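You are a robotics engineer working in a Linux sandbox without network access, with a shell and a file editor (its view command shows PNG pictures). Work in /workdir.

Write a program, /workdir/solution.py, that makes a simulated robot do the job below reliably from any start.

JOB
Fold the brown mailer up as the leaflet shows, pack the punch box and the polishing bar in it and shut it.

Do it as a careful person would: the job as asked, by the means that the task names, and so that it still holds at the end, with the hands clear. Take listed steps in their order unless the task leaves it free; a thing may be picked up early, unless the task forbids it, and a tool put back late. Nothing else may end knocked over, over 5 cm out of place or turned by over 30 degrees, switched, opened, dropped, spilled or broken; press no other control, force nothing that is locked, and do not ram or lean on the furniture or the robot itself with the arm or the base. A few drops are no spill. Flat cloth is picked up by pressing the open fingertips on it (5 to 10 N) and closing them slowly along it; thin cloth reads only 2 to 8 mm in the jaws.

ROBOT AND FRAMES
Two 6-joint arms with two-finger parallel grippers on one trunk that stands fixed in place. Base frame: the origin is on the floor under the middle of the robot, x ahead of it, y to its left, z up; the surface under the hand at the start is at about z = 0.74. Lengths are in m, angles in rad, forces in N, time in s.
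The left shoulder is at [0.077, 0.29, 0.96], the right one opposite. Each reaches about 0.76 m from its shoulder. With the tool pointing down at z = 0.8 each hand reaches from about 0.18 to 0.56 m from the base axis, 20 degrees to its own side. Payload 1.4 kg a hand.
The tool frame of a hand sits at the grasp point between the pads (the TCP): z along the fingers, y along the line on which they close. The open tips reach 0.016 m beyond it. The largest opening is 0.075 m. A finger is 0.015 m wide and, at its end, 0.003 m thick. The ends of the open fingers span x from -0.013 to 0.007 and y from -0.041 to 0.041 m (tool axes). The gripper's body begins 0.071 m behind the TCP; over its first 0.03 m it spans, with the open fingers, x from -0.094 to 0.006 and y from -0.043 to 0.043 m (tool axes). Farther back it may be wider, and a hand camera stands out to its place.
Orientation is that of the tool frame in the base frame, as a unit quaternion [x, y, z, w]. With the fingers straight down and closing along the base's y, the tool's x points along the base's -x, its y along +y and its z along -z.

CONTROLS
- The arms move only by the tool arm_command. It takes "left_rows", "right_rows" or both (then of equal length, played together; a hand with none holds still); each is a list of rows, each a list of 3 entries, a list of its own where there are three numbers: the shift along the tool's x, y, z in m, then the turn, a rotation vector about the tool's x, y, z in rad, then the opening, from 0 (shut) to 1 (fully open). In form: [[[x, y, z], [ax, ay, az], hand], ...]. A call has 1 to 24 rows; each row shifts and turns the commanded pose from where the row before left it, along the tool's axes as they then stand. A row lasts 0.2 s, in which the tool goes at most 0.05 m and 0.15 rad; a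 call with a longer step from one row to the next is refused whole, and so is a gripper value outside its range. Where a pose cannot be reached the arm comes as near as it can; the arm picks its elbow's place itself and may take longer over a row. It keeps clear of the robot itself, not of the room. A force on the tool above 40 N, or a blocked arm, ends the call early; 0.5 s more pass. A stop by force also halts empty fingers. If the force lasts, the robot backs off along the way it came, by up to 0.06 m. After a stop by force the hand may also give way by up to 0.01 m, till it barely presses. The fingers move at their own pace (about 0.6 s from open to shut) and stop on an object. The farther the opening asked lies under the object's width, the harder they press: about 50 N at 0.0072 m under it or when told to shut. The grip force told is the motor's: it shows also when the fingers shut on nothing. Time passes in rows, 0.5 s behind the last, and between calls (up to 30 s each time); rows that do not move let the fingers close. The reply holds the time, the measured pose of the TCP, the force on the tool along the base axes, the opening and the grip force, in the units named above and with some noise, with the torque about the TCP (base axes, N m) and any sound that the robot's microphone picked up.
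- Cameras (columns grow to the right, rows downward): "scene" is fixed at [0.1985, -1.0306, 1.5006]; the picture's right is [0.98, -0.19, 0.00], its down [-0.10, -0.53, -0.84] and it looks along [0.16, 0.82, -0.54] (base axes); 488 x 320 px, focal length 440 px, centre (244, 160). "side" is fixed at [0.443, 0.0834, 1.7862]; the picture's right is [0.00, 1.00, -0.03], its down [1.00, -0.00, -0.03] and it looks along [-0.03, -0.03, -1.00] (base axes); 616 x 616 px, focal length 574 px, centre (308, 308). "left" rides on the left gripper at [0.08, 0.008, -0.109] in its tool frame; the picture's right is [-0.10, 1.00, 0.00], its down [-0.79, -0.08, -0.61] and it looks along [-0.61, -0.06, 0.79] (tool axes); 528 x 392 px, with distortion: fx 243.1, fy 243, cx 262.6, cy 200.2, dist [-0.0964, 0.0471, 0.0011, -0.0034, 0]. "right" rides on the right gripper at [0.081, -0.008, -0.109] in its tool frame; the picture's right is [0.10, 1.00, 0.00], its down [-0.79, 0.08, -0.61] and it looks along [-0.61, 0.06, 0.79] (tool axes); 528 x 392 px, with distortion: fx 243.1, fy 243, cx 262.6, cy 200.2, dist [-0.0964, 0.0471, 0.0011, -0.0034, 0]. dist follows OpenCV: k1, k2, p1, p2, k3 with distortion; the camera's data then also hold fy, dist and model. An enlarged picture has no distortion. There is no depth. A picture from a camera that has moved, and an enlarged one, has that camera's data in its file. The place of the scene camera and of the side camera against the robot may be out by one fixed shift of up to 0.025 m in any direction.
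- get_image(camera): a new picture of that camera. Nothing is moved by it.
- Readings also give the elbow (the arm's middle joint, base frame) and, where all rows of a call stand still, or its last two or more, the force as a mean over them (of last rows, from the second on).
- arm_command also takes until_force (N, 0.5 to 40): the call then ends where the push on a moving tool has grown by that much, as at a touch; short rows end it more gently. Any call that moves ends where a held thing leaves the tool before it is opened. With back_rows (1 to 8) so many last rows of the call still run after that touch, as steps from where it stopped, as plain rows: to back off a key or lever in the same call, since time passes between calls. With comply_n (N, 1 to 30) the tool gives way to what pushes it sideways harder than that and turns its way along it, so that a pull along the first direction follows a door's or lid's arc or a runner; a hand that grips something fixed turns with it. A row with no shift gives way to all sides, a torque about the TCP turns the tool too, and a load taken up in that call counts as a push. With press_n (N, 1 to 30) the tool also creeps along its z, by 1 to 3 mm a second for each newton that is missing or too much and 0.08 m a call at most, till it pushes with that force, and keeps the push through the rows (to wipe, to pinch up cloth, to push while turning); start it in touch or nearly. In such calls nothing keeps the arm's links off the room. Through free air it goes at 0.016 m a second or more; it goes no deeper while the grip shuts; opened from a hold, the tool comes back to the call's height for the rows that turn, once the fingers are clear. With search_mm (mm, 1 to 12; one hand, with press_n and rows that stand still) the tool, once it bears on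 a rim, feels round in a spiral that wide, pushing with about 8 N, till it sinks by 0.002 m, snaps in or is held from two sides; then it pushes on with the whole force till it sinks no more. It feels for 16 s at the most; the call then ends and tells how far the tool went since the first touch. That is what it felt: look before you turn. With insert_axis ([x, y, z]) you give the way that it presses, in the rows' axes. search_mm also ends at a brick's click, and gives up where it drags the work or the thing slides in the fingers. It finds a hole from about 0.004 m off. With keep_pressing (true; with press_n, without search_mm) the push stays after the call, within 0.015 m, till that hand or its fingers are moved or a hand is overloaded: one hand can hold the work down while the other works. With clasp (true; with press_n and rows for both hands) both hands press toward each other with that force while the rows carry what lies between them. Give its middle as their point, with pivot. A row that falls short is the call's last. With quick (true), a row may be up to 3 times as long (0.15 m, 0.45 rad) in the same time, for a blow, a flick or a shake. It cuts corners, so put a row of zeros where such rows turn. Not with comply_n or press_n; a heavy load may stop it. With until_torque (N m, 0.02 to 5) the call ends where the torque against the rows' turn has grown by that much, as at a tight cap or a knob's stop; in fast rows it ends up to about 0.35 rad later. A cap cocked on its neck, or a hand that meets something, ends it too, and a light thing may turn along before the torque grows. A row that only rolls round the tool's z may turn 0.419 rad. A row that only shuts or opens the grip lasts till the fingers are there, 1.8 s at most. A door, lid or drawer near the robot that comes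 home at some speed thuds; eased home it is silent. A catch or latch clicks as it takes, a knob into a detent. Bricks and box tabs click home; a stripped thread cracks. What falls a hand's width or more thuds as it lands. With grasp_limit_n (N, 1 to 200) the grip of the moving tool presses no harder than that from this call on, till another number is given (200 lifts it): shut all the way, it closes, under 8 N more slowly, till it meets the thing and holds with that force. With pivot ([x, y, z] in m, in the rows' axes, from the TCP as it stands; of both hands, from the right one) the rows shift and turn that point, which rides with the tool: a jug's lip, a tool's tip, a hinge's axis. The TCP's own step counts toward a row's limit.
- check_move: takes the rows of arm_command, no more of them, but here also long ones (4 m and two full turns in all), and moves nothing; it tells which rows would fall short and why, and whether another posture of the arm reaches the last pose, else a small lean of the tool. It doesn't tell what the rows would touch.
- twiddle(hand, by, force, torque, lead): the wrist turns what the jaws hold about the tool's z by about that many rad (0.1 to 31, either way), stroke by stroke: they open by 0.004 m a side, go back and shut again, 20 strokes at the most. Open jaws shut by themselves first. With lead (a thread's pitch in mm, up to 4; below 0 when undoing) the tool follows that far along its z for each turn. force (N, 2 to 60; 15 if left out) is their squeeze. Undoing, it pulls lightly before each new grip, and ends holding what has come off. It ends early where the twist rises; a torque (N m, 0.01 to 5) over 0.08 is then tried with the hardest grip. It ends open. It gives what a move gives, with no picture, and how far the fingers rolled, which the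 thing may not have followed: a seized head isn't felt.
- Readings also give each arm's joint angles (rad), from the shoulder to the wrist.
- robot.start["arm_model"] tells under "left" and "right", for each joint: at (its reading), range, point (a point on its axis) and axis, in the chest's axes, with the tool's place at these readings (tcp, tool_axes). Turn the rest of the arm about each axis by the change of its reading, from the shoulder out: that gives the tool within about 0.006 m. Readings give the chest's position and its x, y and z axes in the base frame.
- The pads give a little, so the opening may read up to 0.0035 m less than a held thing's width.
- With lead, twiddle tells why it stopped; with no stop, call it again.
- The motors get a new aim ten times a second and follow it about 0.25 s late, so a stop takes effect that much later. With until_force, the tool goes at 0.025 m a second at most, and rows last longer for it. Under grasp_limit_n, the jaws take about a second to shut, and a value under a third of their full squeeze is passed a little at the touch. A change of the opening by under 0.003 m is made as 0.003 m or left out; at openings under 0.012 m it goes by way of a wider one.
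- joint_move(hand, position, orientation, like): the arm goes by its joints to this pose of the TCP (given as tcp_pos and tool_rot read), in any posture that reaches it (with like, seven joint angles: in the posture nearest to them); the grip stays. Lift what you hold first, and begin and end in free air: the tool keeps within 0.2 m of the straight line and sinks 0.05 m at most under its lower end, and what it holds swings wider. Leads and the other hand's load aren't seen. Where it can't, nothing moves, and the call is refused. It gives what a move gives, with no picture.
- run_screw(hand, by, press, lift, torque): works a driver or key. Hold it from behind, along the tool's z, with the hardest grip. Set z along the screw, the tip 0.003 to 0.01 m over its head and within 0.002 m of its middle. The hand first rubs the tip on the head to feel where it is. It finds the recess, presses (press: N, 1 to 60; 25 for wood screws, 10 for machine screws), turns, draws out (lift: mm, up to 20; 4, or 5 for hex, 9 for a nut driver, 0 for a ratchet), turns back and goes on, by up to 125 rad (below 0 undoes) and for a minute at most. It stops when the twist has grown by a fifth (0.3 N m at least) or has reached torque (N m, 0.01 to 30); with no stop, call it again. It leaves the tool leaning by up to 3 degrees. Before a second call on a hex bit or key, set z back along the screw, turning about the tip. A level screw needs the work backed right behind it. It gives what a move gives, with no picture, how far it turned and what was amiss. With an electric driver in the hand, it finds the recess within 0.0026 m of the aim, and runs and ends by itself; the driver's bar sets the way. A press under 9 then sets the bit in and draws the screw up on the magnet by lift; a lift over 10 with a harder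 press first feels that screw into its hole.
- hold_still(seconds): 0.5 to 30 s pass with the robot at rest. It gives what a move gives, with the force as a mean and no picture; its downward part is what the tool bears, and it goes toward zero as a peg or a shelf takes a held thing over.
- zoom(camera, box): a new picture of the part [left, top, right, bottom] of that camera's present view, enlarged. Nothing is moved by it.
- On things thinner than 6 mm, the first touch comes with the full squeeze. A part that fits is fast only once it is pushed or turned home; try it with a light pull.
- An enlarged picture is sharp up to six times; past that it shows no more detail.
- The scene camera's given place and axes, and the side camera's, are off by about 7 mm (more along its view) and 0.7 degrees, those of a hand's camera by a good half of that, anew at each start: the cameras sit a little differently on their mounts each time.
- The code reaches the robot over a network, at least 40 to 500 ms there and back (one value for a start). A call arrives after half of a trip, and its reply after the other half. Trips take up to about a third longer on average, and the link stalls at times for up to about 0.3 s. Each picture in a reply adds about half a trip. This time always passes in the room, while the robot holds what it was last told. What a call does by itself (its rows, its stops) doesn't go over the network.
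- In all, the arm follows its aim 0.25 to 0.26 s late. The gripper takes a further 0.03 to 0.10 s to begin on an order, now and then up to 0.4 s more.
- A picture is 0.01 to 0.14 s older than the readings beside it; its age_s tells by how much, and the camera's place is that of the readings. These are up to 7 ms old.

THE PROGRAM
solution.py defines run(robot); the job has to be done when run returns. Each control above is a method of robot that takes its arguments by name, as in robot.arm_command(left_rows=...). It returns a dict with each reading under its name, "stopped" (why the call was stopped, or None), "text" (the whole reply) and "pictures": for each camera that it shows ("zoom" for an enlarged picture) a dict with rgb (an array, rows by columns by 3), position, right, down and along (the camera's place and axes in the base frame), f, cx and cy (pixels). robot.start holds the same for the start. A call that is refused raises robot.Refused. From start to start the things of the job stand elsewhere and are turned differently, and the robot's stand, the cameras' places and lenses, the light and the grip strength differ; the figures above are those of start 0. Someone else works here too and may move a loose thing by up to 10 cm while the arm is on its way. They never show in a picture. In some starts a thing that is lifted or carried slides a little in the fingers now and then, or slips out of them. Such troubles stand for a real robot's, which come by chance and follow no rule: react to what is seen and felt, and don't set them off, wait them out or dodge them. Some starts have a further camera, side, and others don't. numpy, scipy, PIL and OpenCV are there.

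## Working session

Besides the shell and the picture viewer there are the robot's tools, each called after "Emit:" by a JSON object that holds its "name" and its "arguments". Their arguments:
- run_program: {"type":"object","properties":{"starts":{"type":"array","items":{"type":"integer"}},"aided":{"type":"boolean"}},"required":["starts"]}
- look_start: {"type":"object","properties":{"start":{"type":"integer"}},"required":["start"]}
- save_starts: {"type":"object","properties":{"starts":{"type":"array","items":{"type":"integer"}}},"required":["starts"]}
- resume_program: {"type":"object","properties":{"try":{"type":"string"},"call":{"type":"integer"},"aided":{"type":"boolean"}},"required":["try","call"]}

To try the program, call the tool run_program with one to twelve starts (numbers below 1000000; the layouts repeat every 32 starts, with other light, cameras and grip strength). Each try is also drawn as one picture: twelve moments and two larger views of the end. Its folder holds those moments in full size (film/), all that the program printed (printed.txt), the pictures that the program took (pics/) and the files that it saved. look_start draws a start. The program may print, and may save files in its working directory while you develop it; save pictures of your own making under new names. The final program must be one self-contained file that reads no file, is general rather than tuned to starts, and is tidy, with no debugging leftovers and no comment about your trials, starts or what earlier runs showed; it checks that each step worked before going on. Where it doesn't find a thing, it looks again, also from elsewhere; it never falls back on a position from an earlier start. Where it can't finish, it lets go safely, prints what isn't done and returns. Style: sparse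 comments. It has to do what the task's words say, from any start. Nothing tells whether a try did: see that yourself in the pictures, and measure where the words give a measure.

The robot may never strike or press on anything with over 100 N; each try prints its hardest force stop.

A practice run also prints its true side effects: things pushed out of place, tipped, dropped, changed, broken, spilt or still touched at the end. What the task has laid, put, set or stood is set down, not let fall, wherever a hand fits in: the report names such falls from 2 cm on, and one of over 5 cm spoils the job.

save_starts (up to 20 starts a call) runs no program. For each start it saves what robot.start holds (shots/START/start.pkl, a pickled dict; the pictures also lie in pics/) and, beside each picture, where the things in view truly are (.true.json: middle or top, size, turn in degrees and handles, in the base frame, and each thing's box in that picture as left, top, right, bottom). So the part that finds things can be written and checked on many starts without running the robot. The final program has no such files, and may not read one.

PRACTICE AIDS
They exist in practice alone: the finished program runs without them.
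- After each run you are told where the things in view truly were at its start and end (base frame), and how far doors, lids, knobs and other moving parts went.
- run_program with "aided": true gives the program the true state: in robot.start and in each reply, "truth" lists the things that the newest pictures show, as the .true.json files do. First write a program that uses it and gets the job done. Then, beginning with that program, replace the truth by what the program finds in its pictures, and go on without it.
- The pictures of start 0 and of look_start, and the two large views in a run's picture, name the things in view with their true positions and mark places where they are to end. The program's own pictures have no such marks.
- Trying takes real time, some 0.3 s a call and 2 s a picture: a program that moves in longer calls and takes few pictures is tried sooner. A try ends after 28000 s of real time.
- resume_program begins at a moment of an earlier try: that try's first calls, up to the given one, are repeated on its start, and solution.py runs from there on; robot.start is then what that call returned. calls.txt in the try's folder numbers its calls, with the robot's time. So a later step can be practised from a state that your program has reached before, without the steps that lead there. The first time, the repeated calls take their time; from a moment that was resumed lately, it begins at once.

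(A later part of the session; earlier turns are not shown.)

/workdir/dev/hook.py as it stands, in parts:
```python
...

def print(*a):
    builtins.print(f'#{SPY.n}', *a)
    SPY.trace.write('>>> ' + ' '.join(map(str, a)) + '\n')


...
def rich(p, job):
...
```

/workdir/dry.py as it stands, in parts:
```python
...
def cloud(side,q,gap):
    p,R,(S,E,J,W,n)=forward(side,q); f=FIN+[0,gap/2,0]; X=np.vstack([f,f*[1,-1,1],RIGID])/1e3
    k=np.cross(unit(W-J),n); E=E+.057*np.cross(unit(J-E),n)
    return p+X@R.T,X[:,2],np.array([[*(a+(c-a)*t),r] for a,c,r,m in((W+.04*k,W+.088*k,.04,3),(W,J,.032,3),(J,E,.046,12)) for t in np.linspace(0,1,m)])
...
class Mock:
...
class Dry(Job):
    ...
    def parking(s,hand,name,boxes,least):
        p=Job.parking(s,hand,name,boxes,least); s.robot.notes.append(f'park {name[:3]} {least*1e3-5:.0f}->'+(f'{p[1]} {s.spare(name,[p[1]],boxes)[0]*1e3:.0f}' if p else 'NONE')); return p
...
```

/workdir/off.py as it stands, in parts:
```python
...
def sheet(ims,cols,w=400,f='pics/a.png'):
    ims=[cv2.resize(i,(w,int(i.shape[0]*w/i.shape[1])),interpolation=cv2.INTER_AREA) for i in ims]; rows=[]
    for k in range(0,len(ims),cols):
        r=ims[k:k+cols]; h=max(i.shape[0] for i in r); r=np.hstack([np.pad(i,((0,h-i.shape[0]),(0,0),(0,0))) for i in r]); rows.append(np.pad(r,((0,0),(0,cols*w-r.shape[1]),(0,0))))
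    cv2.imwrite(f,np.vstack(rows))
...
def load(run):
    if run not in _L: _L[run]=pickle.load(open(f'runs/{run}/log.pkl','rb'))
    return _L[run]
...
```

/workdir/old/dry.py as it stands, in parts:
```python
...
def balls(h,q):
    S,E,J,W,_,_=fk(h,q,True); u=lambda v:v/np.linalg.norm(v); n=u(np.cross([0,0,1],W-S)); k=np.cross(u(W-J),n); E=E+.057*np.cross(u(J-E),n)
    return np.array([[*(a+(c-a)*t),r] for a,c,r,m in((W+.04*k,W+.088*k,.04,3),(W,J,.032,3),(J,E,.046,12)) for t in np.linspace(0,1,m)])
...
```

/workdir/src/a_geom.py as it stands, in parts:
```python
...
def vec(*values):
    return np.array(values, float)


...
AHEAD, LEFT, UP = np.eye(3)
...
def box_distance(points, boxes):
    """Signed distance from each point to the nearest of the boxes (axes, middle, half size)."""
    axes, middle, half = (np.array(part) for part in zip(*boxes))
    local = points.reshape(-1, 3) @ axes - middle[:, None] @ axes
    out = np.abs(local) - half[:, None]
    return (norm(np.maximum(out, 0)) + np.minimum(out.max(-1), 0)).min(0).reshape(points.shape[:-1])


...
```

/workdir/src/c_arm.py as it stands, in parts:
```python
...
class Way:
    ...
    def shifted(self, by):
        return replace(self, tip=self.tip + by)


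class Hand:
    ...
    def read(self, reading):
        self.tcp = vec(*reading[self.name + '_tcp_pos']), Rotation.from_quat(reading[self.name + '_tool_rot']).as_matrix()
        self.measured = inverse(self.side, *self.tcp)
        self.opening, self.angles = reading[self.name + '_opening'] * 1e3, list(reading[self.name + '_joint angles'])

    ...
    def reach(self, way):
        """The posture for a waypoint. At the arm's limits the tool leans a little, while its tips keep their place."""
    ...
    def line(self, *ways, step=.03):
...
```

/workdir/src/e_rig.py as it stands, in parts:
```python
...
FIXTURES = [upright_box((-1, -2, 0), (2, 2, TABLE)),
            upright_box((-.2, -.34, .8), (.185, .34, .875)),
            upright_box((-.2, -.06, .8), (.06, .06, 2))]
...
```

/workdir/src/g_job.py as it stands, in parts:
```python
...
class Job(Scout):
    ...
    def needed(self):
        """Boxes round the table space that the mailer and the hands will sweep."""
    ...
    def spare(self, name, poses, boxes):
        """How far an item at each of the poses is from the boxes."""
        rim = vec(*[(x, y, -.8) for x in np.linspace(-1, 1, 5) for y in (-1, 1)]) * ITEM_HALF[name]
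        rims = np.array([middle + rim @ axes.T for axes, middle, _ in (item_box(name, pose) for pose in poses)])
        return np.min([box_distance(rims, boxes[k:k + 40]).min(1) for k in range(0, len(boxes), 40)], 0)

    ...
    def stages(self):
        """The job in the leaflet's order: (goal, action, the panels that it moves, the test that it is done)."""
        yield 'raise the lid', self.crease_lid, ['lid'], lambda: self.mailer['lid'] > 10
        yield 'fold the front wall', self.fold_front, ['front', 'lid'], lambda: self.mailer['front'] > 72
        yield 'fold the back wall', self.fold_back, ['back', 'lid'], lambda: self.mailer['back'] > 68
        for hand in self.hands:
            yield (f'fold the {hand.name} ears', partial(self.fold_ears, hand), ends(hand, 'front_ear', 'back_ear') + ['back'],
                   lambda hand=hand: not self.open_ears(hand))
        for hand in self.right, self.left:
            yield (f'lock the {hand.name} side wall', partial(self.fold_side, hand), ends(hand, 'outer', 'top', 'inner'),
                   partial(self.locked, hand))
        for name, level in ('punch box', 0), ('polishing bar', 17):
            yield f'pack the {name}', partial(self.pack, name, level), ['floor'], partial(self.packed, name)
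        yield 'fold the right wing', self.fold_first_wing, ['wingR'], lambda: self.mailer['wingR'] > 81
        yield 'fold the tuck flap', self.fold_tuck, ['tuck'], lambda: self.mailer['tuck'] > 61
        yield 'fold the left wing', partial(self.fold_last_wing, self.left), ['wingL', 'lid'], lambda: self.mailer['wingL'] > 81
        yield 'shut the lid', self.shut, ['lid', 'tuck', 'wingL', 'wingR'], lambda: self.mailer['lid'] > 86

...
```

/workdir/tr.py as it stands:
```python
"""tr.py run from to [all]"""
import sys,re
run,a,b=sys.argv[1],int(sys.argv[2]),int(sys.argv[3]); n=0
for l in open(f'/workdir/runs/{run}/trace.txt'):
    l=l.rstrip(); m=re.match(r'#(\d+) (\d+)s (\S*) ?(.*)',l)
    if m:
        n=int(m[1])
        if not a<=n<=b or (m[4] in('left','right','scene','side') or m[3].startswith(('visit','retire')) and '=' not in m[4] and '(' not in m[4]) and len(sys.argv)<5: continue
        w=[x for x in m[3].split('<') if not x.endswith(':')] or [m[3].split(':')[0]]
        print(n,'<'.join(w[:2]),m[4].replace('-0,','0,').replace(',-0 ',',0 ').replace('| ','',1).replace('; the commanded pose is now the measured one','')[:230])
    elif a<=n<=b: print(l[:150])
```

```bash
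cd /workdir
python3 tr.py 076_start3223 47 80; sed -n '163,263p;518,666p' src/g_job.py
```

```text
47 survey:1053<attempt:846 351,-106,118.2 |l -7,62,134 e-2,1,1 F-10,-2,1 o75
49 survey:1053<attempt:846 351,-106,118.2 |l 377,-156,238 e0,0,-1 F-1,4,-3 o75
>>> survey 359,-99,119.1 edge 0.206 widths 0.476 0.390 ['scene', 'side']  true 351,-106,118.2 pun err [ 0.7 -2.   0.3] pol err [ 0.7  1.5 -0. ]
>>> 74s stage 0 find the blank and the items: ok in 1
50 pick:538<park:628 359,-99,119.1 |l 391,-162,74 e0,1,-1 F1,0,2 o75
52 pick:550<park:628 359,-99,119.1 |l 394,-168,5 e2,1,-1 F-1,0,0 o36
53 pick:560<park:628 359,-99,119.1 pun(316,320,778,-155,0) |l 393,-169,35 e1,0,-1 F0,0,-6 o36
54 set_down:565<lay:575 359,-99,119.2 pun(316,342,749,149,1) |l 413,-180,5 e0,1,-1 F-1,-1,5 o36
55 set_down:570<lay:575 359,-99,119.2 |l 413,-181,5 e0,1,-1 F1,-1,1 o44
56 lay:578<park:629 359,-99,119.2 |l 413,-183,56 e0,-1,0 F-1,0,-3 o44
57 pick:538<park:628 359,-99,119.1 |r -159,164,69 e1,1,-3 F2,0,3 o75
59 pick:550<park:628 359,-99,119.1 |r -150,145,3 e2,1,-2 F0,-1,0 o36
60 pick:560<park:628 359,-99,119.1 pol(294,-306,779,-124,0) |r -151,143,33 e1,0,-2 F0,-1,-4 o36
61 set_down:565<lay:575 359,-99,119.1 pol(286,-343,761,-151,0) |r -180,168,16 e3,3,10 F0,1,2 o36 right hand out of reach, approached as far as the arm can=row 5 (row 5: the arm would meet the robot's body; short by 0.004 m and 0.0 rad)
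>>> raise the lid: row 5 (row 5: the arm would meet the robot's body; short by 0.004 m and 0.0 rad)
62 set_down:565<lay:575 359,-99,119.1 pol(292,-306,749,-125,1) |r -150,145,4 e3,2,-2 F0,-1,4 o36
63 set_down:570<lay:575 359,-99,119.1 |r -150,144,4 e2,1,-2 F2,-1,0 o44
64 lay:578<recover:812 359,-99,119.1 |r -152,140,56 e0,-3,0 F-4,-4,-2 o44
65 recover:821<attempt:850 359,-99,119.1 |l 416,-180,147 e0,1,2 F0,-1,-4 o69 |r -162,159,145 e-2,0,3 F5,1,-3 o69
66 attempt:846< 359,-99,119.1 |l 149,40,166 e1,2,0 F0,-1,0 o75
67 attempt:846< 359,-99,119.1
68 attempt:846< 359,-99,119.1 |r -111,170,192 e0,-1,1 F3,2,-3 o75
69 attempt:846< 359,-99,119.1
look 358,-99,119.1 share 0.83 ERR -0,0,0.0 (0.3s)
74 pick:538<park:628 359,-99,119.1 |r -161,167,70 e2,3,-1 F-2,-1,1 o75
76 pick:550<park:628 359,-99,119.1 |r -148,146,3 e1,2,-2 F0,-1,2 o36
77 pick:560<park:628 359,-99,119.1 pol(292,-305,779,-125,0) |r -149,145,34 e0,1,-1 F0,-2,-6 o36
78 set_down:565<lay:575 359,-99,119.1 pol(286,-342,760,-151,0) |r -179,168,15 e4,3,10 F1,-1,0 o36 right hand out of reach, approached as far as the arm can=row 6 (row 6: the arm would meet the robot's body; short by 0.005 m and 0.0 rad)
>>> raise the lid: row 6 (row 6: the arm would meet the robot's body; short by 0.005 m and 0.0 rad)
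79 set_down:565<lay:575 359,-99,119.1 pol(291,-307,748,-125,0) |r -150,147,4 e0,3,-2 F0,1,5 o36
80 set_down:570<lay:575 359,-99,119.1 |r -152,144,3 e-2,0,-2 F0,0,2 o44
    def lay_out(self):
        """Turns the blank's lid to the nearer side, with the items out of the way."""
        self.lid_hand = self.left if abs(wrap(self.mailer.pose[2])) < 90 else self.right
        self.clear_table()
        self.look()
        for _ in range(14):
            goal = self.stations()[0]
            if abs(wrap(goal[2] - self.mailer.pose[2])) < 7 and norm(self.mailer.to(goal).at(0, 20, 0) - self.mailer.at(0, 20, 0)) < .015:
                self.clear_table()
                return self.look()
            self.drag()
            self.look(moving=False)
        raise Trouble('the blank does not follow the fingers')

    def drag(self):
        """One stroke of two fingertips on the blank. It slips under them, so they go farther than it has to."""
        m, goal = self.mailer, self.stations()[0]
        middle, turn = m.at(0, 20, 0), wrap(goal[2] - m.pose[2])
        off = m.to(goal).at(0, 20, 0) - middle
        turn, off = np.clip(turn * 1.7 + np.clip(turn * 2, -12, 12), -80, 80), off * min(1.5, .1 / norm(off))

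        def stroke(hand, part, span):
            points = [middle + off * k + about(UP, turn * part * (k - .5)) @ LEFT * span * hand.side for k in np.linspace(0, 1, 16)]
            options = [[Way(point, hand.aim(*aim)) for point in points] for aim in ((45, 25), (30, 40), (75, 25), (80, 40))]
            return next((ways for ways in options if self.ease(hand, *ways[::5]) > .05), None)

        plans = ([stroke(hand, part, span) for hand in self.hands] for span in (.085, .07) for part in (1, .6, .2))
        strokes = next((plan for plan in plans if all(plan)), None)
        if strokes is None:
            raise Trouble('the blank is out of reach')
        for hand, ways in zip(self.hands, strokes):
            self.press(hand, ways[0].tip, ways[0].axes, -5 * UP)
        for hand, ways in zip(self.hands, strokes):
            offset = hand.way.tip - ways[0].tip
            hand.line(*[Way(b.tip + offset, force=2.2 * unit(b.tip - a.tip) - 5 * UP) for a, b in zip(ways, ways[1:])])
        self.go()
        for hand in self.hands:
            hand.shift(UP * .04)
            hand.pause(3, gap=OPEN)
        self.go()
        self.mailer = m.to(m.pose + (*off[:2] * .65, turn * .5))

    def fetch(self, pose):
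        """Brings a mailer that has strayed back to the pose: by its front wall, once that stands."""
        def path(part, hand, w, heading, camera):
            m = self.mailer.of(hand)
            return [m.to(m.toward(pose, part * k)).grip('front', w, -80, heading, camera, -UP) for k in np.linspace(0, 1, 9)]

        def worth(option):
            hand, ways = option[1], path(*option)
            approach = [ways[0].shifted(-back * ways[0].axes[:, 2]) for back in (0, .03, .06)]
            ease = self.ease(hand, *ways[::2], *approach, ways[-1].shifted(-.06 * ways[-1].axes[:, 2]))
            if ease < .02:
                return -1
            room = self.clearance(hand, hand.balls(np.array([hand.reach(way) for way in approach]), 30)).min()
            return option[0] + min(ease, .2) + 200 * min(room - .004, 0) - abs(option[2]) * .001

        for _ in range(4):
            if self.holder or self.mailer.near(pose, .035, 12) or self.mailer['lid'] > 45:
                return
            if self.mailer['front'] < 30:
                return self.lay_out()
            self.retire(*self.hands)
            option = max(itertools.product((1, .6, .3), self.hands, (25, 40, -25), (122, 105, 90, 70), (1, -1)), key=worth)
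            if worth(option) < 0:
                return
            (part, hand), ways = option[:2], path(*option)
            self.pinch(hand, ways[0], 30, -.05 * ways[0].axes[:, 2])
            hand.line(*ways, step=.015)
            self.settle(hand)
            self.mailer = self.mailer.to(self.mailer.toward(pose, part))
            hand.withdraw(.06, 22)
            self.go()
            self.look()

    # Front and back wall

    def crease_lid(self):
        """Bends the lid up a little, by pushing on the tuck flap's cut edge, so that fingers fit under it."""
        self.lay_out()
        hand, other = self.lid_hand, self.other(self.lid_hand)
        m = self.mailer.of(hand)
        self.press(other, m.at(0, 85, 0), other.aim(90, 30, 90), m.dir(0, 4, -17))

        def edge(lid, beyond=0, force=None):
            return Way(m.to(lid=lid).at(0, 249.5 + beyond, -1, 'tuck') + m.dir(0, .003, 0), force=force)

        start = max(0, m['lid'] - 1)
        self.travel(hand, Way(edge(start, 7).tip + UP * .035, hand.aim(90, 4, 90), 0))
        hand.line(edge(start, 7).shifted(UP * .012))
        hand.line(edge(start, 7).shifted(-.002 * UP), edge(start, -8).shifted(-.001 * UP), edge(start, 0, m.dir(0, -9, -2.5)), step=.004)
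        self.go()
        for angles in ((2, 5, 8, 12), (16, 20, 25), (30, 36), (42, 48)):
            hand.line(*[edge(lid, 0, m.to(lid=lid).dir(0, -9, min(1.6, lid * .08), 'lid')) for lid in angles if lid > start], step=.008)
            self.go()
        hand.line(edge(35, 0, m.dir(0, -3, 0)), edge(25, 10, ZERO), edge(25, 30))
        self.go()
        other.shift(UP * .06)
        self.go()
        self.mailer = m.to(lid=15)

    def grips(self, hand, pose, leans, tilts):
        """The ways (flip, lean, tilt) to take an item at this pose, the best first."""
        def worth(option):
            way = item_grip(pose, *option)
            ease = self.ease(hand, way, way.shifted(UP * .07), *[way.shifted(-back * way.axes[:, 2]) for back in (.03, .07)])
            return ease if ease < .02 else min(ease, .2) + 1 - .008 * abs(option[2] - tilts[0]) - .002 * abs(option[1] - leans[0])

        rated = [(worth(option), option) for option in itertools.product((0, 180), leans, tilts)]
        return [option for value, option in sorted(rated, reverse=True) if value > .02]

    def packing_grips(self, hand, pose):
        return self.grips(hand, pose, (35, 31), np.array([-6, 0, -11]) * hand.side)

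    def pick(self, hand, name, option):
        """Looks at an item from just over it, takes it and lifts it. Tells whether it was there."""
        pose = self.items[name]
        way = item_grip(pose, *option)
        over = Way(way.tip - .07 * way.axes[:, 2], way.axes, OPEN)
        self.travel(hand, over)
        hand.pause(2)
        self.go()
        seen, score = find_item(self.picture(hand.name), name, pose[:2], (.04, .04))
        if score < .3:
            seen = self.locate(name, near=pose)
            self.travel(hand, over)
        seen[2] = pose[2] + wrap(seen[2] - pose[2], 180)
        self.items[name], way = seen, item_grip(seen, *option)
        if (norm(seen[:2] - pose[:2]) > .03 or abs(seen[2] - pose[2]) > 20
                or self.ease(hand, way, way.shifted(-.03 * way.axes[:, 2])) < -.01):
            return False
        hand.line(*[Way(way.tip - back * way.axes[:, 2], way.axes, 56) for back in (.03, .012, .006, .003, 0)], step=.012)
        hand.pause(5, gap=0)
        self.go(grasp_limit_n=30)
        if not 30 < hand.opening < 43:
            hand.withdraw(.06, 60)
            self.go(grasp_limit_n=200)
            return False
        axes, middle, half = item_box(name, self.items.pop(name))
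        self.taken = name, seen, way
        places = middle + np.linspace(-1, 1, 5)[:, None] * axes[:, 0] * (half[0] - .012)
        hand.load = np.c_[(places - way.tip) @ way.axes + TCP_TO_TIP, np.full(5, .02)]
        hand.shift(UP * .03, step=.015)
        self.go()
        return True

    def set_down(self, hand, way):
        hand.line(way, Way(force=-3 * UP), Way(), step=.005)
        self.go()
        if hand.opening < 12:
            raise Trouble('an item slipped out of the fingers')
        hand.pause(3, gap=44, force=ZERO)
        hand.load = hand.load[:0]
        self.go(grasp_limit_n=200)

    def lay(self, hand, name, pose, way):
        self.travel(hand, replace(way, gap=0).shifted(UP * .03))
        hand.line(way.shifted(UP * .01))
        self.set_down(hand, way)
        self.items[name] = pose
        hand.shift(UP * .05)
        self.go()

    def needed(self):
        """Boxes round the table space that the mailer and the hands will sweep."""
        start, bend, leave = self.stations()
        boxes, last = [], self.mailer.to(front=self.mailer['front'])
        for goal, creases in (start, {}), (bend, {'front': 90}), (leave, {}), (self.home(), {'back': 90}):
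            moved = [last.to(last.toward(goal, part), **creases) for part in np.linspace(0, 1, 7)]
            boxes += [box for mailer in moved for box in mailer.boxes()]
            last = moved[-1]
        zones = [(self.lid_hand, start, (35, -170), (40, 75)), (self.lid_hand, start, (-10, 255), (40, 30)),
                 (self.lid_hand, leave, (85, 255), (105, 50))] + [(hand, self.home(), (245, 88), (67, 62)) for hand in self.hands]
        for hand, pose, middle, half in zones:
            m = flat_blank(pose).of(hand)
            boxes.append((m.axes[0], m.at(*middle, 0), vec(*half, 20) / 1e3))
        return boxes

    def spare(self, name, poses, boxes):
        """How far an item at each of the poses is from the boxes."""
        rim = vec(*[(x, y, -.8) for x in np.linspace(-1, 1, 5) for y in (-1, 1)]) * ITEM_HALF[name]
        rims = np.array([middle + rim @ axes.T for axes, middle, _ in (item_box(name, pose) for pose in poses)])
        return np.min([box_distance(rims, boxes[k:k + 40]).min(1) for k in range(0, len(boxes), 40)], 0)

    def parking(self, hand, name, boxes, least):
        """A grip, a pose clear of the boxes from which the item can be packed, and the waypoint that lays it there."""
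        low, high = (self.edge, .15), (self.leaflet(), self.widths[hand] - .003)
        poses = vec(*itertools.product(np.arange(self.edge + .02, .7, .015), np.arange(.2, .48, .01), range(-90, 90, 30)))
        extent = np.abs(np.stack([cos(poses[:, 2]), sin(poses[:, 2])], 1))
        extent = extent * ITEM_HALF[name][0] + extent[:, ::-1] * ITEM_HALF[name][1]
        inset = np.minimum(poses[:, :2] - extent - low, high - poses[:, :2] - extent).min(1)
        poses, inset = poses[inset > 0] * (1, hand.side, 1), inset[inset > 0]
        spare = self.spare(name, poses, boxes)
        order = np.argsort(.04 * norm(poses[:, :2] - self.items[name][:2]) - np.minimum(spare, .035) - np.minimum(inset, .03) / 3)
        options = self.grips(hand, self.items[name], (20, 5, 32, 42, -8, -20), (0, -7, 7, -14, 14))
        for goal in poses[order[spare[order] > least][:200]]:
            if len(self.packing_grips(hand, goal)) > 2:
                for (flip, lean, tilt), turn in itertools.product(options[:12], (0, 180)):
                    way = item_grip(goal, turn, lean, tilt / 2)
                    if self.ease(hand, way, way.shifted(UP * .05)) > .03:
                        return (flip, lean, tilt), goal, way

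    def park(self, hand, name, boxes):
        """Moves an item that is too near the boxes, or that cannot be packed from where it lies."""
        boxes = boxes + [item_box(each, pose) for each, pose in self.items.items() if each != name]
        for _ in range(4):
            pose = self.items[name]
            spare = self.spare(name, [pose], boxes)[0] if self.packing_grips(hand, pose) else -1
            if spare > .016 or not (plan := self.parking(hand, name, boxes, spare + .01 if spare > 0 else 0)):
                return
            option, goal, way = plan
            if self.pick(hand, name, option):
                self.lay(hand, name, goal, way)

    def hand_for(self, name):
        pose = self.items[name] if name in self.items else self.locate(name, near=self.taken[1])
        return self.left if pose[1] > self.mailer.pose[1] else self.right

    def clear_table(self):
        for name in ITEM_HALF:
            self.park(self.hand_for(name), name, self.needed())

    def pack(self, name, level):
        """One hand holds the lid back while the other lays the item in, at this height over the floor."""
        hand = self.hand_for(name)
        other = self.other(hand)
        self.hold_lid(other, self.home(.42, .04 * other.side, -19 * other.side))
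        self.upright()
        self.look()
        for _ in range(4):
            self.park(hand, name, self.mailer.boxes())
            options = self.packing_grips(hand, self.items[name])
            if options and self.pick(hand, name, options[0]):
                break
        else:
            raise Trouble(f'the {name} cannot be taken')
        m = self.mailer.of(hand)

        def over(v, height, tilt):
            axes = about(UP, m.pose[2] + 90 + 3 * hand.side) @ about(LEFT, -tilt) @ hand.aim(90, 35)
            return Way(m.at(-3.5, v, height + 8.5), axes)

        way_in = [over(-60, 110, 14), over(-10, 85, 14), over(3, 55, 12), over(5, level + 14, 8)]
        self.travel(hand, replace(way_in[0], gap=0).shifted(m.dir(.13, -.02, .02)))
        hand.line(way_in[0])
        hand.line(*way_in[1:], step=.013)
        self.set_down(hand, over(5, level, 6.5))
        hand.line(*way_in[::-1], step=.015)
        self.go()
```

View /workdir/runs/076_start3223/film.png

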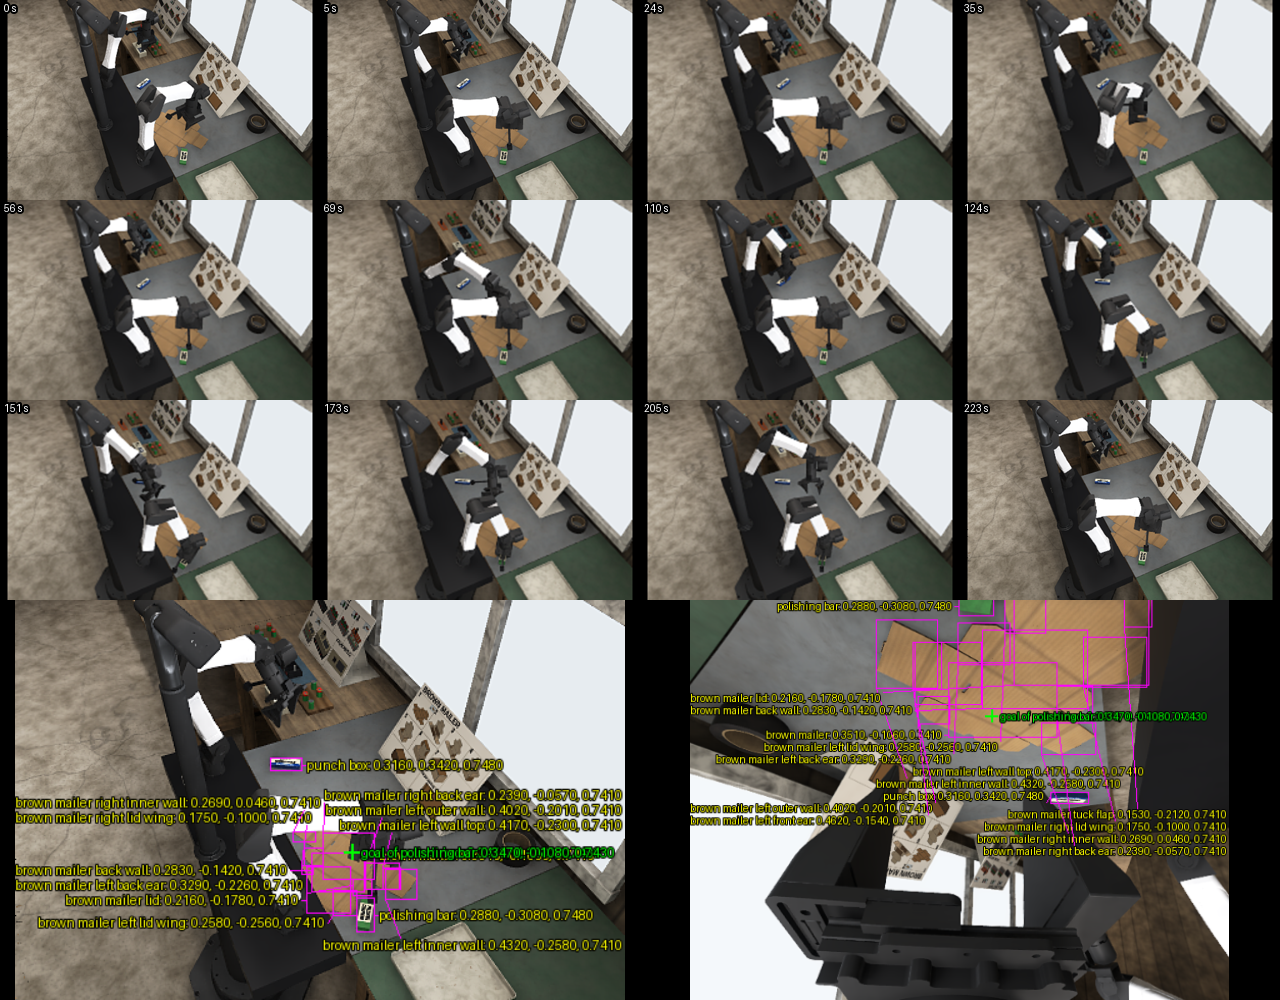

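```bash
cd /workdir && sed -n '120,260p' dev/hook.py; cat dry.py; grep -h "meet the robot\|out of reach" runs/0[4-7]*/trace.txt | cut -c1-330 | grep -v ">>>" | head -20
```

```text
        return (type(o).__name__, [plain(v) for v in o])
    return ('is', o)


def rich(p, job):
    kind, v = p
    if kind == 'Way':
        return Way(**{k: rich(e, job) for k, e in v.items()})
    if kind == 'Mailer':
        return Mailer(*v)
    if kind == 'Hand':
        return getattr(job, v)
    if kind == 'View':
        o = View.__new__(View)
        vars(o).update(v)
        return o
    if kind == 'dict':
        return {rich(k, job): rich(e, job) for k, e in v}
    if kind in ('list', 'tuple'):
        return dict(list=list, tuple=tuple)[kind](rich(e, job) for e in v)
    return v


real_track = track
LOG = dict(looks=[], states=[], views=[], wall=[])


def track(views, mailer, worked, *more):
    truth = SPY.state()
    entry = dict(n=SPY.n, calls=[v.call for v in views], prior=mailer.state, side=mailer.side, worked=list(worked), truth=truth, more=more,
                 T=dict(SPY.T), fresh=list(SPY.fresh), frame=SPY.frame)
    LOG['looks'].append(entry)
    t0 = time.process_time()
    found, share = real_track(views, mailer, worked, *more)
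    entry['found'] = found.state
    note = f' share {share:.2f}'
    if truth is not None:
        d = found.state - truth
        d[2] = wrap(d[2])
        for k in more[0]:
            d[2 + NAMES.index(k)] = 0
        note += ' ERR ' + short(d, tol=3.5)
    x = f'look {short(found.state, mailer.state, 2.5) if found else None}{note} ({time.process_time() - t0:.1f}s)'
    odd = share < .65 or truth is not None and (norm(d[:2]) > .003 or abs(d[2]) > 1.5 or max(abs(v) - (14 if k.startswith(('top', 'inner')) else 30 if k.startswith('wing') and truth[2 + NAMES.index('lid')] > 80 else 0) for k, v in zip(NAMES[1:], d[3:])) > 6)
    print(x) if CFG.get('looks', 0) or odd else SPY.trace.write(x + '\n')
    return found, share


class Dev(Job):
    def picture(s, camera, points=None):
        v = Job.picture(s, camera, points)
        v.call = SPY.n
        LOG['views'].append(dict(plain(v)[1], grey=s.greys.get(camera, np.full(3, 128, 'f4')), q=[h.measured for h in s.hands]))
        return v

    def survey(s):
        Job.survey(s)
        x = ''
        if SPY.T:
            SPY.fresh = SPY.T
            SPY.frame = true_state(SPY.T)[:3], s.mailer.pose.copy()
            x = f' true {short(SPY.frame[0])}' + ''.join(f' {k[:3]} err {(p - SPY.cal((*SPY.T[k]["centre"][:2], SPY.T[k]["yaw"]))) * (1e3, 1e3, 1)}' for k, p in s.items.items() if k in SPY.T)
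        print(f'survey {short(s.mailer.state)} edge {s.edge:.3f} widths', *[f'{w:.3f}' for w in s.widths.values()], s.fixed, x)

    def seat(s, hand, m):
        key = round(SPY.start['left_tcp_pos'][0], 4)
        if CFG.get('spoil', {}).get(key) == s.count:
            del CFG['spoil'][key]
            print('SPOILING')
            astride = lambda width, height, gap=None: Way(m.at(79.5 - width / 2, 0, height), across_wall(m, 0, 36), gap, ZERO)
            hand.line(astride(33, 29, 33), astride(25, 25, 25), Way())
            hand.line(astride(20, 23, gap=0), astride(12, 22))
            hand.pause(6)
            s.go(grasp_limit_n=40)
            hand.line(astride(20, 22, gap=30), astride(50, 30, gap=70), Way(), step=.01)
            hand.withdraw(.07)
            return s.go(grasp_limit_n=200)
        Job.seat(s, hand, m)

    def stages(s):
        return list(Job.stages(s))

    def achieve(s, goal, *a):
        k = s.count = s.count + 1
        if k < CFG.get('first', 0):
            return True
        if k >= CFG.get('last', 99):
            raise KeyboardInterrupt
        skip = ('robot', 'random', 'hands', 'left', 'right', 'views', 'count')
        LOG['states'].append(dict(stage=k, n=SPY.n, frame=SPY.frame, T=dict(SPY.T), hands=[plain(dict(vars(h))) for h in s.hands],
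                                  job=plain({k: v for k, v in vars(s).items() if k not in skip})))
        tries, used = iter(range(CFG.get('tries', 9))), [0]

        def act():
            if next(tries, None) is None:
                raise KeyboardInterrupt
            used[0] += 1
            a[0]()

        ok = Job.achieve(s, goal, act, *a[1:])
        x = f'{SPY.t:.0f}s stage {k} {goal}: ' + ('ok' if ok else 'FAILED') + f' in {used[0]}'
        print(x) if used[0] > 1 or not ok or k == 13 else SPY.trace.write('>>> ' + x + '\n')
        return ok


def run(robot):
    global SPY
    SPY = Spy(robot)
    if 'resume' in CFG:
        state = pickle.loads(base64.b64decode(CFG['resume']))
        SPY.start = dict(robot.start, pictures={})
        SPY.n, SPY.frame, SPY.T, CFG['first'] = state['n'], state['frame'], {**state['T'], **SPY.T} if CFG.get('aided', 1) else {}, state['stage']
    job = SPY.job = Dev(SPY)
    job.count = -1
    if 'resume' in CFG:
        vars(job).update(rich(state['job'], job))
        for h, d in zip(job.hands, state['hands']):
            vars(h).update(rich(d, job))
    if round(SPY.start['left_tcp_pos'][0], 4) in CFG.get('noside', ()):
        job.lenses.pop('side', None)
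        job.fixed = [c for c in job.fixed if c != 'side']
    try:
        job.work()
    except KeyboardInterrupt:
        pass
    except Exception:
        print(traceback.format_exc()[-900:])
    finally:
        pickle.dump(LOG, open('log.pkl', 'wb'))
"""Kinematic dry run of src: dry.py start[:edge] ...   (env V=1 verbose)"""
exec(open('off.py').read())
import os,json,io,contextlib,traceback
from scipy.spatial import cKDTree
STIFF0=STIFFNESS.copy()
def shell(x,y,z,d=9):
    g=np.stack(np.meshgrid(*[np.linspace(a,b,max(2,int((b-a)/d)+1)) for a,b in(x,y,z)],indexing='ij'),-1)
    m=np.ones(g.shape[:3],bool); m[1:-1,1:-1,1:-1]=False; return g[m]
FIN=[]
for z in np.arange(16,-59,-4.):
    x0=np.interp(-z,(-16,10,30,45,50),(-4,-27,-44,-69,-90)); t=np.interp(-z,(-16,10,30,48),(3,6,13.5,20))
    for x in np.linspace(x0,7,int((7-x0)/7)+2): FIN+=[(x,0,z),(x,t*(1 if x>-30 else .6),z)]
FIN=np.array(FIN)
RIGID=np.vstack([shell((-94,7),(-42,42),(-101,-60),12),[(-43+30*np.cos(a),30*np.sin(a),z) for a in np.arange(0,6.28,.45) for z in range(-200,-100,14)],shell((0,70),(-10,10),(-128,-116),12),shell((66,106),(-26,26),(-138,-106),12)])
def cloud(side,q,gap):
    p,R,(S,E,J,W,n)=forward(side,q); f=FIN+[0,gap/2,0]; X=np.vstack([f,f*[1,-1,1],RIGID])/1e3
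    k=np.cross(unit(W-J),n); E=E+.057*np.cross(unit(J-E),n)
    return p+X@R.T,X[:,2],np.array([[*(a+(c-a)*t),r] for a,c,r,m in((W+.04*k,W+.088*k,.04,3),(W,J,.032,3),(J,E,.046,12)) for t in np.linspace(0,1,m)])
def apart2(a,aa,c,ca):
    ta,tc=cKDTree(a),cKDTree(c)
    return min(ta.query(c,distance_upper_bound=.06)[0].min(),(ta.query(ca[:,:3])[0]-ca[:,3]).min(),(tc.query(aa[:,:3])[0]-aa[:,3]).min(),(np.linalg.norm(aa[:,None,:3]-ca[:,:3],axis=2)-aa[:,3:]-ca[:,3]).min()-.015)
def truth(n):
    T={}
    for f in glob.glob(f'shots/{n}/pics/*.true.json'):
        d=json.load(open(f))
        for t in (d if isinstance(d,list) else d['things']): T[t['name']]=t
    return T
def where(depth=2):
    return '<'.join(f'{f.name}:{f.lineno}' for f in traceback.extract_stack()[::-1] if 'g_job' in f.filename and f.name not in('achieve','work','run','<lambda>'))
class Mock:
    def __init__(s,n,check=True):
        s.start=pickle.load(open(f'shots/{n}/start.pkl','rb')); s.r={k:v for k,v in s.start.items() if k!='pictures'}; s.r['stopped']=None; s.t=s.n=0; s.notes=[]; s.check=check
        s.low={}; s.P={h:(vec(*s.r[h+'_tcp_pos']),Rotation.from_quat(s.r[h+'_tool_rot']).as_matrix()) for h in('left','right')}
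    def arm_command(s,**a):
        bad={}; w=where(); n=len(a.get('left_rows') or a.get('right_rows')); s.n+=1; job=s.job
        def note(k,d,lim):
            if d<lim: bad[k]=min(bad.get(k,9),d)
        for i in range(n):
            for h in job.hands:
                if h.name+'_rows' not in a: continue
                d,t,g=a[h.name+'_rows'][i]; assert np.linalg.norm(d)<=.05 and np.linalg.norm(t)<=.15 and 0<=g<=1
                p,R=s.P[h.name]; s.P[h.name]=p,R=p+R@d,R@rot(t); s.r[h.name+'_tcp_pos']=p; s.r[h.name+'_tool_rot']=Rotation.from_matrix(R).as_quat()
                s.r[h.name+'_opening']=max(g*.075,.036 if len(h.load) or w.startswith('pick') else .002 if w.startswith('pinch') else 0)
            if not s.check: continue
            Q=[inverse(h.side,*s.P[h.name]) for h in job.hands]
            C=[cloud(h.side,q,s.r[h.name+'_opening']*1e3) for h,q in zip(job.hands,Q)]; note('HANDS',apart2(C[0][0],C[0][2],C[1][0],C[1][2]),.008)
            for h,q,(X,z,arm) in zip(job.hands,Q,C):
                if h.name+'_rows' not in a: continue
                note(h.name[0]+' joint',min(joint_room(q),q[2]-ELBOW_BEND-.1),.04); note(h.name[0]+' PLATE',box_distance(X,FIXTURES[1:2]).min(),.008); note(h.name[0]+' LEAFLET',box_distance(X,job.room()[-3:]).min(),.0)
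                note(h.name[0]+' table',X[z<-.012,2].min()-.74,.004)
                for k,p in job.items.items():
                    if not w.startswith(('pick','set_down','park')): note(h.name[0]+' ITEM '+k,box_distance(X,[item_box(k,p)]).min(),.01)
                if 'pick' not in w and 'park' not in w: s.low.setdefault(w.split('<')[-1].split(':')[0],[]).append(X[X[:,2]<.766,:2])
        s.t+=.7+.2*n; job.clicked|=w.startswith('lock')
        if bad: s.notes.append(f'{w}: '+', '.join(f'{k} {v*1e3:.0f}' for k,v in bad.items()))
        return dict(s.r)
    def hold_still(s,seconds): s.t+=seconds; return dict(s.r)
class Dry(Job):
    def survey(s):
        s.retire(*s.hands); s.mailer=flat_blank(truepose(list(s.T.values()))); s.edge=s.EDGE; s.widths={s.left:s.W[0]+.004,s.right:s.W[1]+.004}
        s.items={k:vec(*s.T[k]['centre'][:2],s.T[k]['yaw']) for k in ITEM_HALF if s.ITEMS}
    def picture(s,camera,points=None): s.pics+=1
    def recover(s): raise
    def locate(s,name,views=(),near=None): pass
    def packed(s,name): return name not in s.items
    def achieve(s,*a):
        try: return Job.achieve(s,*a)
        except Trouble as e: s.failed=e; raise RuntimeError
    def parking(s,hand,name,boxes,least):
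        p=Job.parking(s,hand,name,boxes,least); s.robot.notes.append(f'park {name[:3]} {least*1e3-5:.0f}->'+(f'{p[1]} {s.spare(name,[p[1]],boxes)[0]*1e3:.0f}' if p else 'NONE')); return p
RNG=np.random.default_rng(int(os.environ.get('SEED',0)))
def track(views,mailer,worked,firm):
    p=float(os.environ.get('P',0)) if worked and not JOB.holder else 0; return mailer.to(mailer.pose+RNG.uniform(-1,1,3)*(.001,.001,.3)*p),.8
def find_item(view,name,*a,**k): return JOB.items[name].copy(),1
EDGES=pickle.load(open('edges.pkl','rb'))
def dry(n,edge=None,check=True,cls=Dry):
    global JOB
    STIFFNESS[:]=STIFF0*1e5
    m=Mock(n,check); JOB=m.job=j=cls(m); j.T=truth(n); j.EDGE=edge or round(EDGES[n][0]-.004,2); j.W=EDGES[n][1:]; j.pics=0; j.ITEMS=True; t0=time.time()
    try:
        j.work()
        m.result='ok'
    except RuntimeError: e=j.failed; m.result=f'FAIL {e} '+'<'.join(f'{f.name}:{f.lineno}' for f in traceback.extract_tb(e.__traceback__)[::-1] if 'g_job' in f.filename and f.name not in('achieve','work'))
    print(n,j.EDGE,m.result,m.n,'calls',round(m.t),'s',j.pics,'pics','cpu',round(time.time()-t0))
    for x in m.notes: print('   ',x)
    return m
if __name__=='__main__':
    for a in sys.argv[1:]: dry(int(a.split(':')[0]),float(a.split(':')[1]) if ':' in a else None,'Q' not in os.environ)
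#365 758s shut:624 | 312,2,-22.8 lid=6 pun(0.328, 0.027, 0.751, -23.0, 0) pol(0.348, 0.01, 0.768, -27.0, 0) |l -39,16,125 e8,1,49 F-5,2,9 o52 left hand out of reach, approached as far as the arm can=row 7 (row 7: the arm would meet the robot's body; short by 0.006 m and 0.07 rad)
#376 779s shut:624 | 338,-2,-22.7 lid=20 |l -58,5,101 e-12,31,26 F-6,1,8 o58 left hand out of reach, approached as far as the arm can=row 2 (row 2: the arm would meet the robot's body; short by 0.005 m and 0.052 rad)
#126 279s fold_back:314 | 432,-8,-24.2 back=108 |l 7,-49,131 e-2,7,3 F-1,2,2 o2 |r 133,2,2 e-1,-2,-5 F-1,-0,11 o0 left hand out of reach, approached as far as the arm can=row 1 (row 1: the arm would meet the other arm; short by 0.006 m and 0.035 rad)
#61 126s set_down:565<lay:575<park:629<clear_table:637<lay_out:166<crease_lid:242<attempt:846 | 359,-99,119.1 pol(286,-343,761,-151,0) |r -180,168,16 e3,3,10 F0,1,2 o36 right hand out of reach, approached as far as the arm can=row 5 (row 5: the arm would meet the robot's body; short by 0.004 m and 0.0 rad)
#78 151s set_down:565<lay:575<park:629<clear_table:637<lay_out:166<crease_lid:242<attempt:846 | 359,-99,119.1 pol(286,-342,760,-151,0) |r -179,168,15 e4,3,10 F1,-1,-0 o36 right hand out of reach, approached as far as the arm can=row 6 (row 6: the arm would meet the robot's body; short by 0.005 m and 0.0 rad)
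#95 176s set_down:565<lay:575<park:629<clear_table:637<lay_out:166<crease_lid:242<attempt:846 | 358,-99,119.1 pol(288,-342,759,-150,0) |r -180,168,15 e2,2,9 F-0,-1,3 o36 right hand out of reach, approached as far as the arm can=row 6 (row 6: the arm would meet the robot's body; short by 0.004 m and 0.0 rad)
#112 203s set_down:565<lay:575<park:629<clear_table:637<lay_out:166<crease_lid:242<attempt:846 | 359,-99,119.1 pol(286,-341,760,-151,0) |r -179,168,15 e3,3,10 F1,-0,0 o36 right hand out of reach, approached as far as the arm can=row 6 (row 6: the arm would meet the robot's body; short by 0.005 m and 0.0 rad)
```

Emit:
{"name": "save_starts", "arguments": {"starts": [3223,3205]}}

```text
shots/3223: start.pkl, pics/000_scene.true.json, pics/000_right.true.json, pics/000_left.true.json, pics/000_side.true.json
shots/3205: start.pkl, pics/000_scene.true.json, pics/000_right.true.json, pics/000_left.true.json, pics/000_side.true.json
```

```bash
cd /workdir && cat off.py | head -40; cat > t6.py <<'E'
exec(open('dry.py').read().split("if __name__")[0])
exec(open('dev/hook.py').read().split("real_track")[0].replace("def print(*a):","def print_(*a):"))
L=pickle.load(open('runs/076_start3223/log.pkl','rb'))
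st=L['states'][1]
m=Mock(3223,False); j=Job(m)
vars(j).update(rich(st['job'],j))
for h,d in zip(j.hands,st['hands']): vars(h).update(rich(d,j))
np.set_printoptions(precision=3)
j.lid_hand=j.right
h=j.right; name='polishing bar'
print(h.errors)
boxes=j.needed()
print(j.items, j.spare(name,[j.items[name]],boxes))
opt,goal,way=j.parking(h,name,boxes,0)
print(opt,goal,way)
for dz in (.05,.03,.01,0):
    q=h.reach(way.shifted(UP*dz)); b=h.balls(q,36); d=box_distance(b[:,:3],FIXTURES[1:])-b[:,3]; k=d.argmin()
    X,z,arm=cloud(h.side,q,36)
    dd=box_distance(X,FIXTURES[1:2]); da=box_distance(arm[:,:3],FIXTURES[1:2])-arm[:,3]
    print(dz,q,k,len(b),b[k],d[k],'cloud',dd.min(),X[dd.argmin()],'arm',da.min(),arm[da.argmin()])
E
python3 t6.py
```

```text
import glob,pickle,time,sys
for f in sorted(glob.glob('src/[a-g]*.py')): exec(compile(open(f).read(),f,'exec'))
np.set_printoptions(precision=2,suppress=True,linewidth=220)
def truepose(T):
    T={t['name']:t for t in T}; m=T['brown mailer']; src=[(0,0)];dst=[m['centre'][:2]]
    ref={'back wall':(0,77.2),'front wall':(0,-76.8),'lid':(0,152.4),'tuck flap':(0,224)}
    for n,s in(('left',-1),('right',1)):
        for k,v in{'back ear':(95.5,75.5),'front ear':(95.5,-75.5),'inner wall':(172.9,0),'outer wall':(108,0),'wall top':(140.8,0),'lid wing':(88.3,152.3)}.items(): ref[n+' '+k]=(s*v[0],v[1])
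    for k,v in ref.items():
        if 'brown mailer '+k in T: src.append(vec(*v)/1e3); dst.append(T['brown mailer '+k]['centre'][:2])
    src=np.array(src);dst=np.array(dst)
    return least_squares(lambda x:np.r_[((src@about(UP,x[2])[:2,:2].T+x[:2])-dst).ravel(),.0004*(x[2]-m['yaw'])],[*m['centre'][:2],m['yaw']]).x
def draw(view,M,k=1,base=128):
    im=cv2.resize(np.clip(view.rgb[...,::-1]*base,0,255).astype('u1'),None,fx=k,fy=k,interpolation=cv2.INTER_CUBIC)
    E=shown_edges(view,M)
    if len(E[0]):
        off,c,noise=measure_edges(view,E,.003)
        for (u,v),ok,b in zip((view.project(E[1])+.5)*k,(c>.25)&(np.abs(off/noise)<1.5),E[4]): cv2.circle(im,(int(u),int(v)),1,((255,255,0) if b else (0,255,0)) if ok else((255,0,255) if b else (0,0,255)),-1)
    return im
def sheet(ims,cols,w=400,f='pics/a.png'):
    ims=[cv2.resize(i,(w,int(i.shape[0]*w/i.shape[1])),interpolation=cv2.INTER_AREA) for i in ims]; rows=[]
    for k in range(0,len(ims),cols):
        r=ims[k:k+cols]; h=max(i.shape[0] for i in r); r=np.hstack([np.pad(i,((0,h-i.shape[0]),(0,0),(0,0))) for i in r]); rows.append(np.pad(r,((0,0),(0,cols*w-r.shape[1]),(0,0))))
    cv2.imwrite(f,np.vstack(rows))
class Replay:
    def __init__(s,L): s.start=L['start']
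    def get_image(s,camera): return dict(pictures=s.e['pics'])
    zoom=lambda s,camera,box:dict(pictures=s.e['pics'])
def replay(r,e):
    r.robot.e=e
    for h in r.hands: h.measured,h.opening=e['q'][h.name]
    c=e['a']['camera']; e['pics'][c]=e['pics'].get('zoom',e['pics'].get(c)); return r.picture(c)
_L={}
def load(run):
    if run not in _L: _L[run]=pickle.load(open(f'runs/{run}/log.pkl','rb'))
    return _L[run]
def getview(run,call):
    d=[v for v in load(run)['views'] if v['call']==call][0]; v=View.__new__(View); vars(v).update({k:(e.copy() if hasattr(e,'copy') else e) for k,e in d.items()})
    v.twist=np.zeros(6); v.file=f=picfile(run,call); v.rgb=cv2.imread(f)[...,::-1].astype('f4'); v.balance(v.grey); return v
def picfile(run,call):
[ 0.004 -0.012 -0.004 -0.065 -0.035 -0.059 -0.004  0.002  0.    -0.004 -0.002  0.002 -0.003 -0.001  0.003  0.006 -0.006  0.006]
{'punch box': array([   0.315,    0.323, -153.712]), 'polishing bar': array([   0.306,   -0.3  , -123.042])} [-0.001]
(180, 20, 0) [ 0.301 -0.34  30.   ] Way(tip=array([ 0.303, -0.339,  0.747]), axes=array([[-0.814, -0.5  ,  0.296],
       [-0.47 ,  0.866,  0.171],
       [-0.342,  0.   , -0.94 ]]), gap=None, force=None)
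0.05 [-0.23   0.041  2.517  0.398  1.366 -0.656] 39 56 [ 0.187 -0.394  0.897  0.024] 0.034731154183189034 cloud 0.030845145310509768 [ 0.19  -0.364  0.893] arm 0.11223174435109876 [ 0.283 -0.352  0.98   0.032]
0.03 [-0.229  0.112  2.551  0.293  1.366 -0.656] 39 56 [ 0.187 -0.394  0.877  0.024] 0.030394660895632572 cloud 0.02466369219798052 [ 0.189 -0.364  0.873] arm 0.09819930906243166 [ 0.283 -0.352  0.96   0.032]
0.01 [-0.229  0.193  2.578  0.185  1.367 -0.656] 39 56 [ 0.187 -0.394  0.857  0.024] 0.030347396494330235 cloud 0.024459782452120864 [ 0.189 -0.364  0.853] arm 0.08590375447172306 [ 0.283 -0.352  0.94   0.032]
0 [-0.229  0.237  2.589  0.131  1.367 -0.656] 39 56 [ 0.187 -0.394  0.847  0.024] 0.030347357086999302 cloud 0.024356981560699334 [ 0.189 -0.364  0.843] arm 0.08058832507250915 [ 0.283 -0.352  0.93   0.032]
```

```bash
cd /workdir && cat > t7.py <<'E'
exec(open('off.py').read())
ims=[]
for n,c in ((3223,'scene'),(3205,'scene'),(20,'scene'),(3223,'side'),(0,'side'),(1,'scene')):
    p=pickle.load(open(f'shots/{n}/start.pkl','rb'))['pictures'][c]
    k=2 if c=='scene' else 1.3
    im=cv2.resize(p['rgb'][...,::-1],None,fx=k,fy=k); im=(255*(im/255.)**.5).astype('u1')
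    def pr(X):
        d=vec(*X)-p['position']; return tuple(int(e) for e in (vec(p['cx']+p['f']*(d@p['right'])/(d@p['along']),p['cy']+p['f']*(d@p['down'])/(d@p['along']))+.5)*k)
    for (x,y,col) in ((.185,.34,(0,255,0)),(.185,.40,(0,0,255))):
        for z in (.8,.875):
            P=[pr(e) for e in ((-.2,-y,z),(x,-y,z),(x,y,z),(-.2,y,z))]
            for a,b in zip(P,P[1:]): cv2.line(im,a,b,col,1)
    ims.append(im)
sheet(ims,2,800,'pics/plate.png')
E
python3 t7.py
```

```text
(no output)
```

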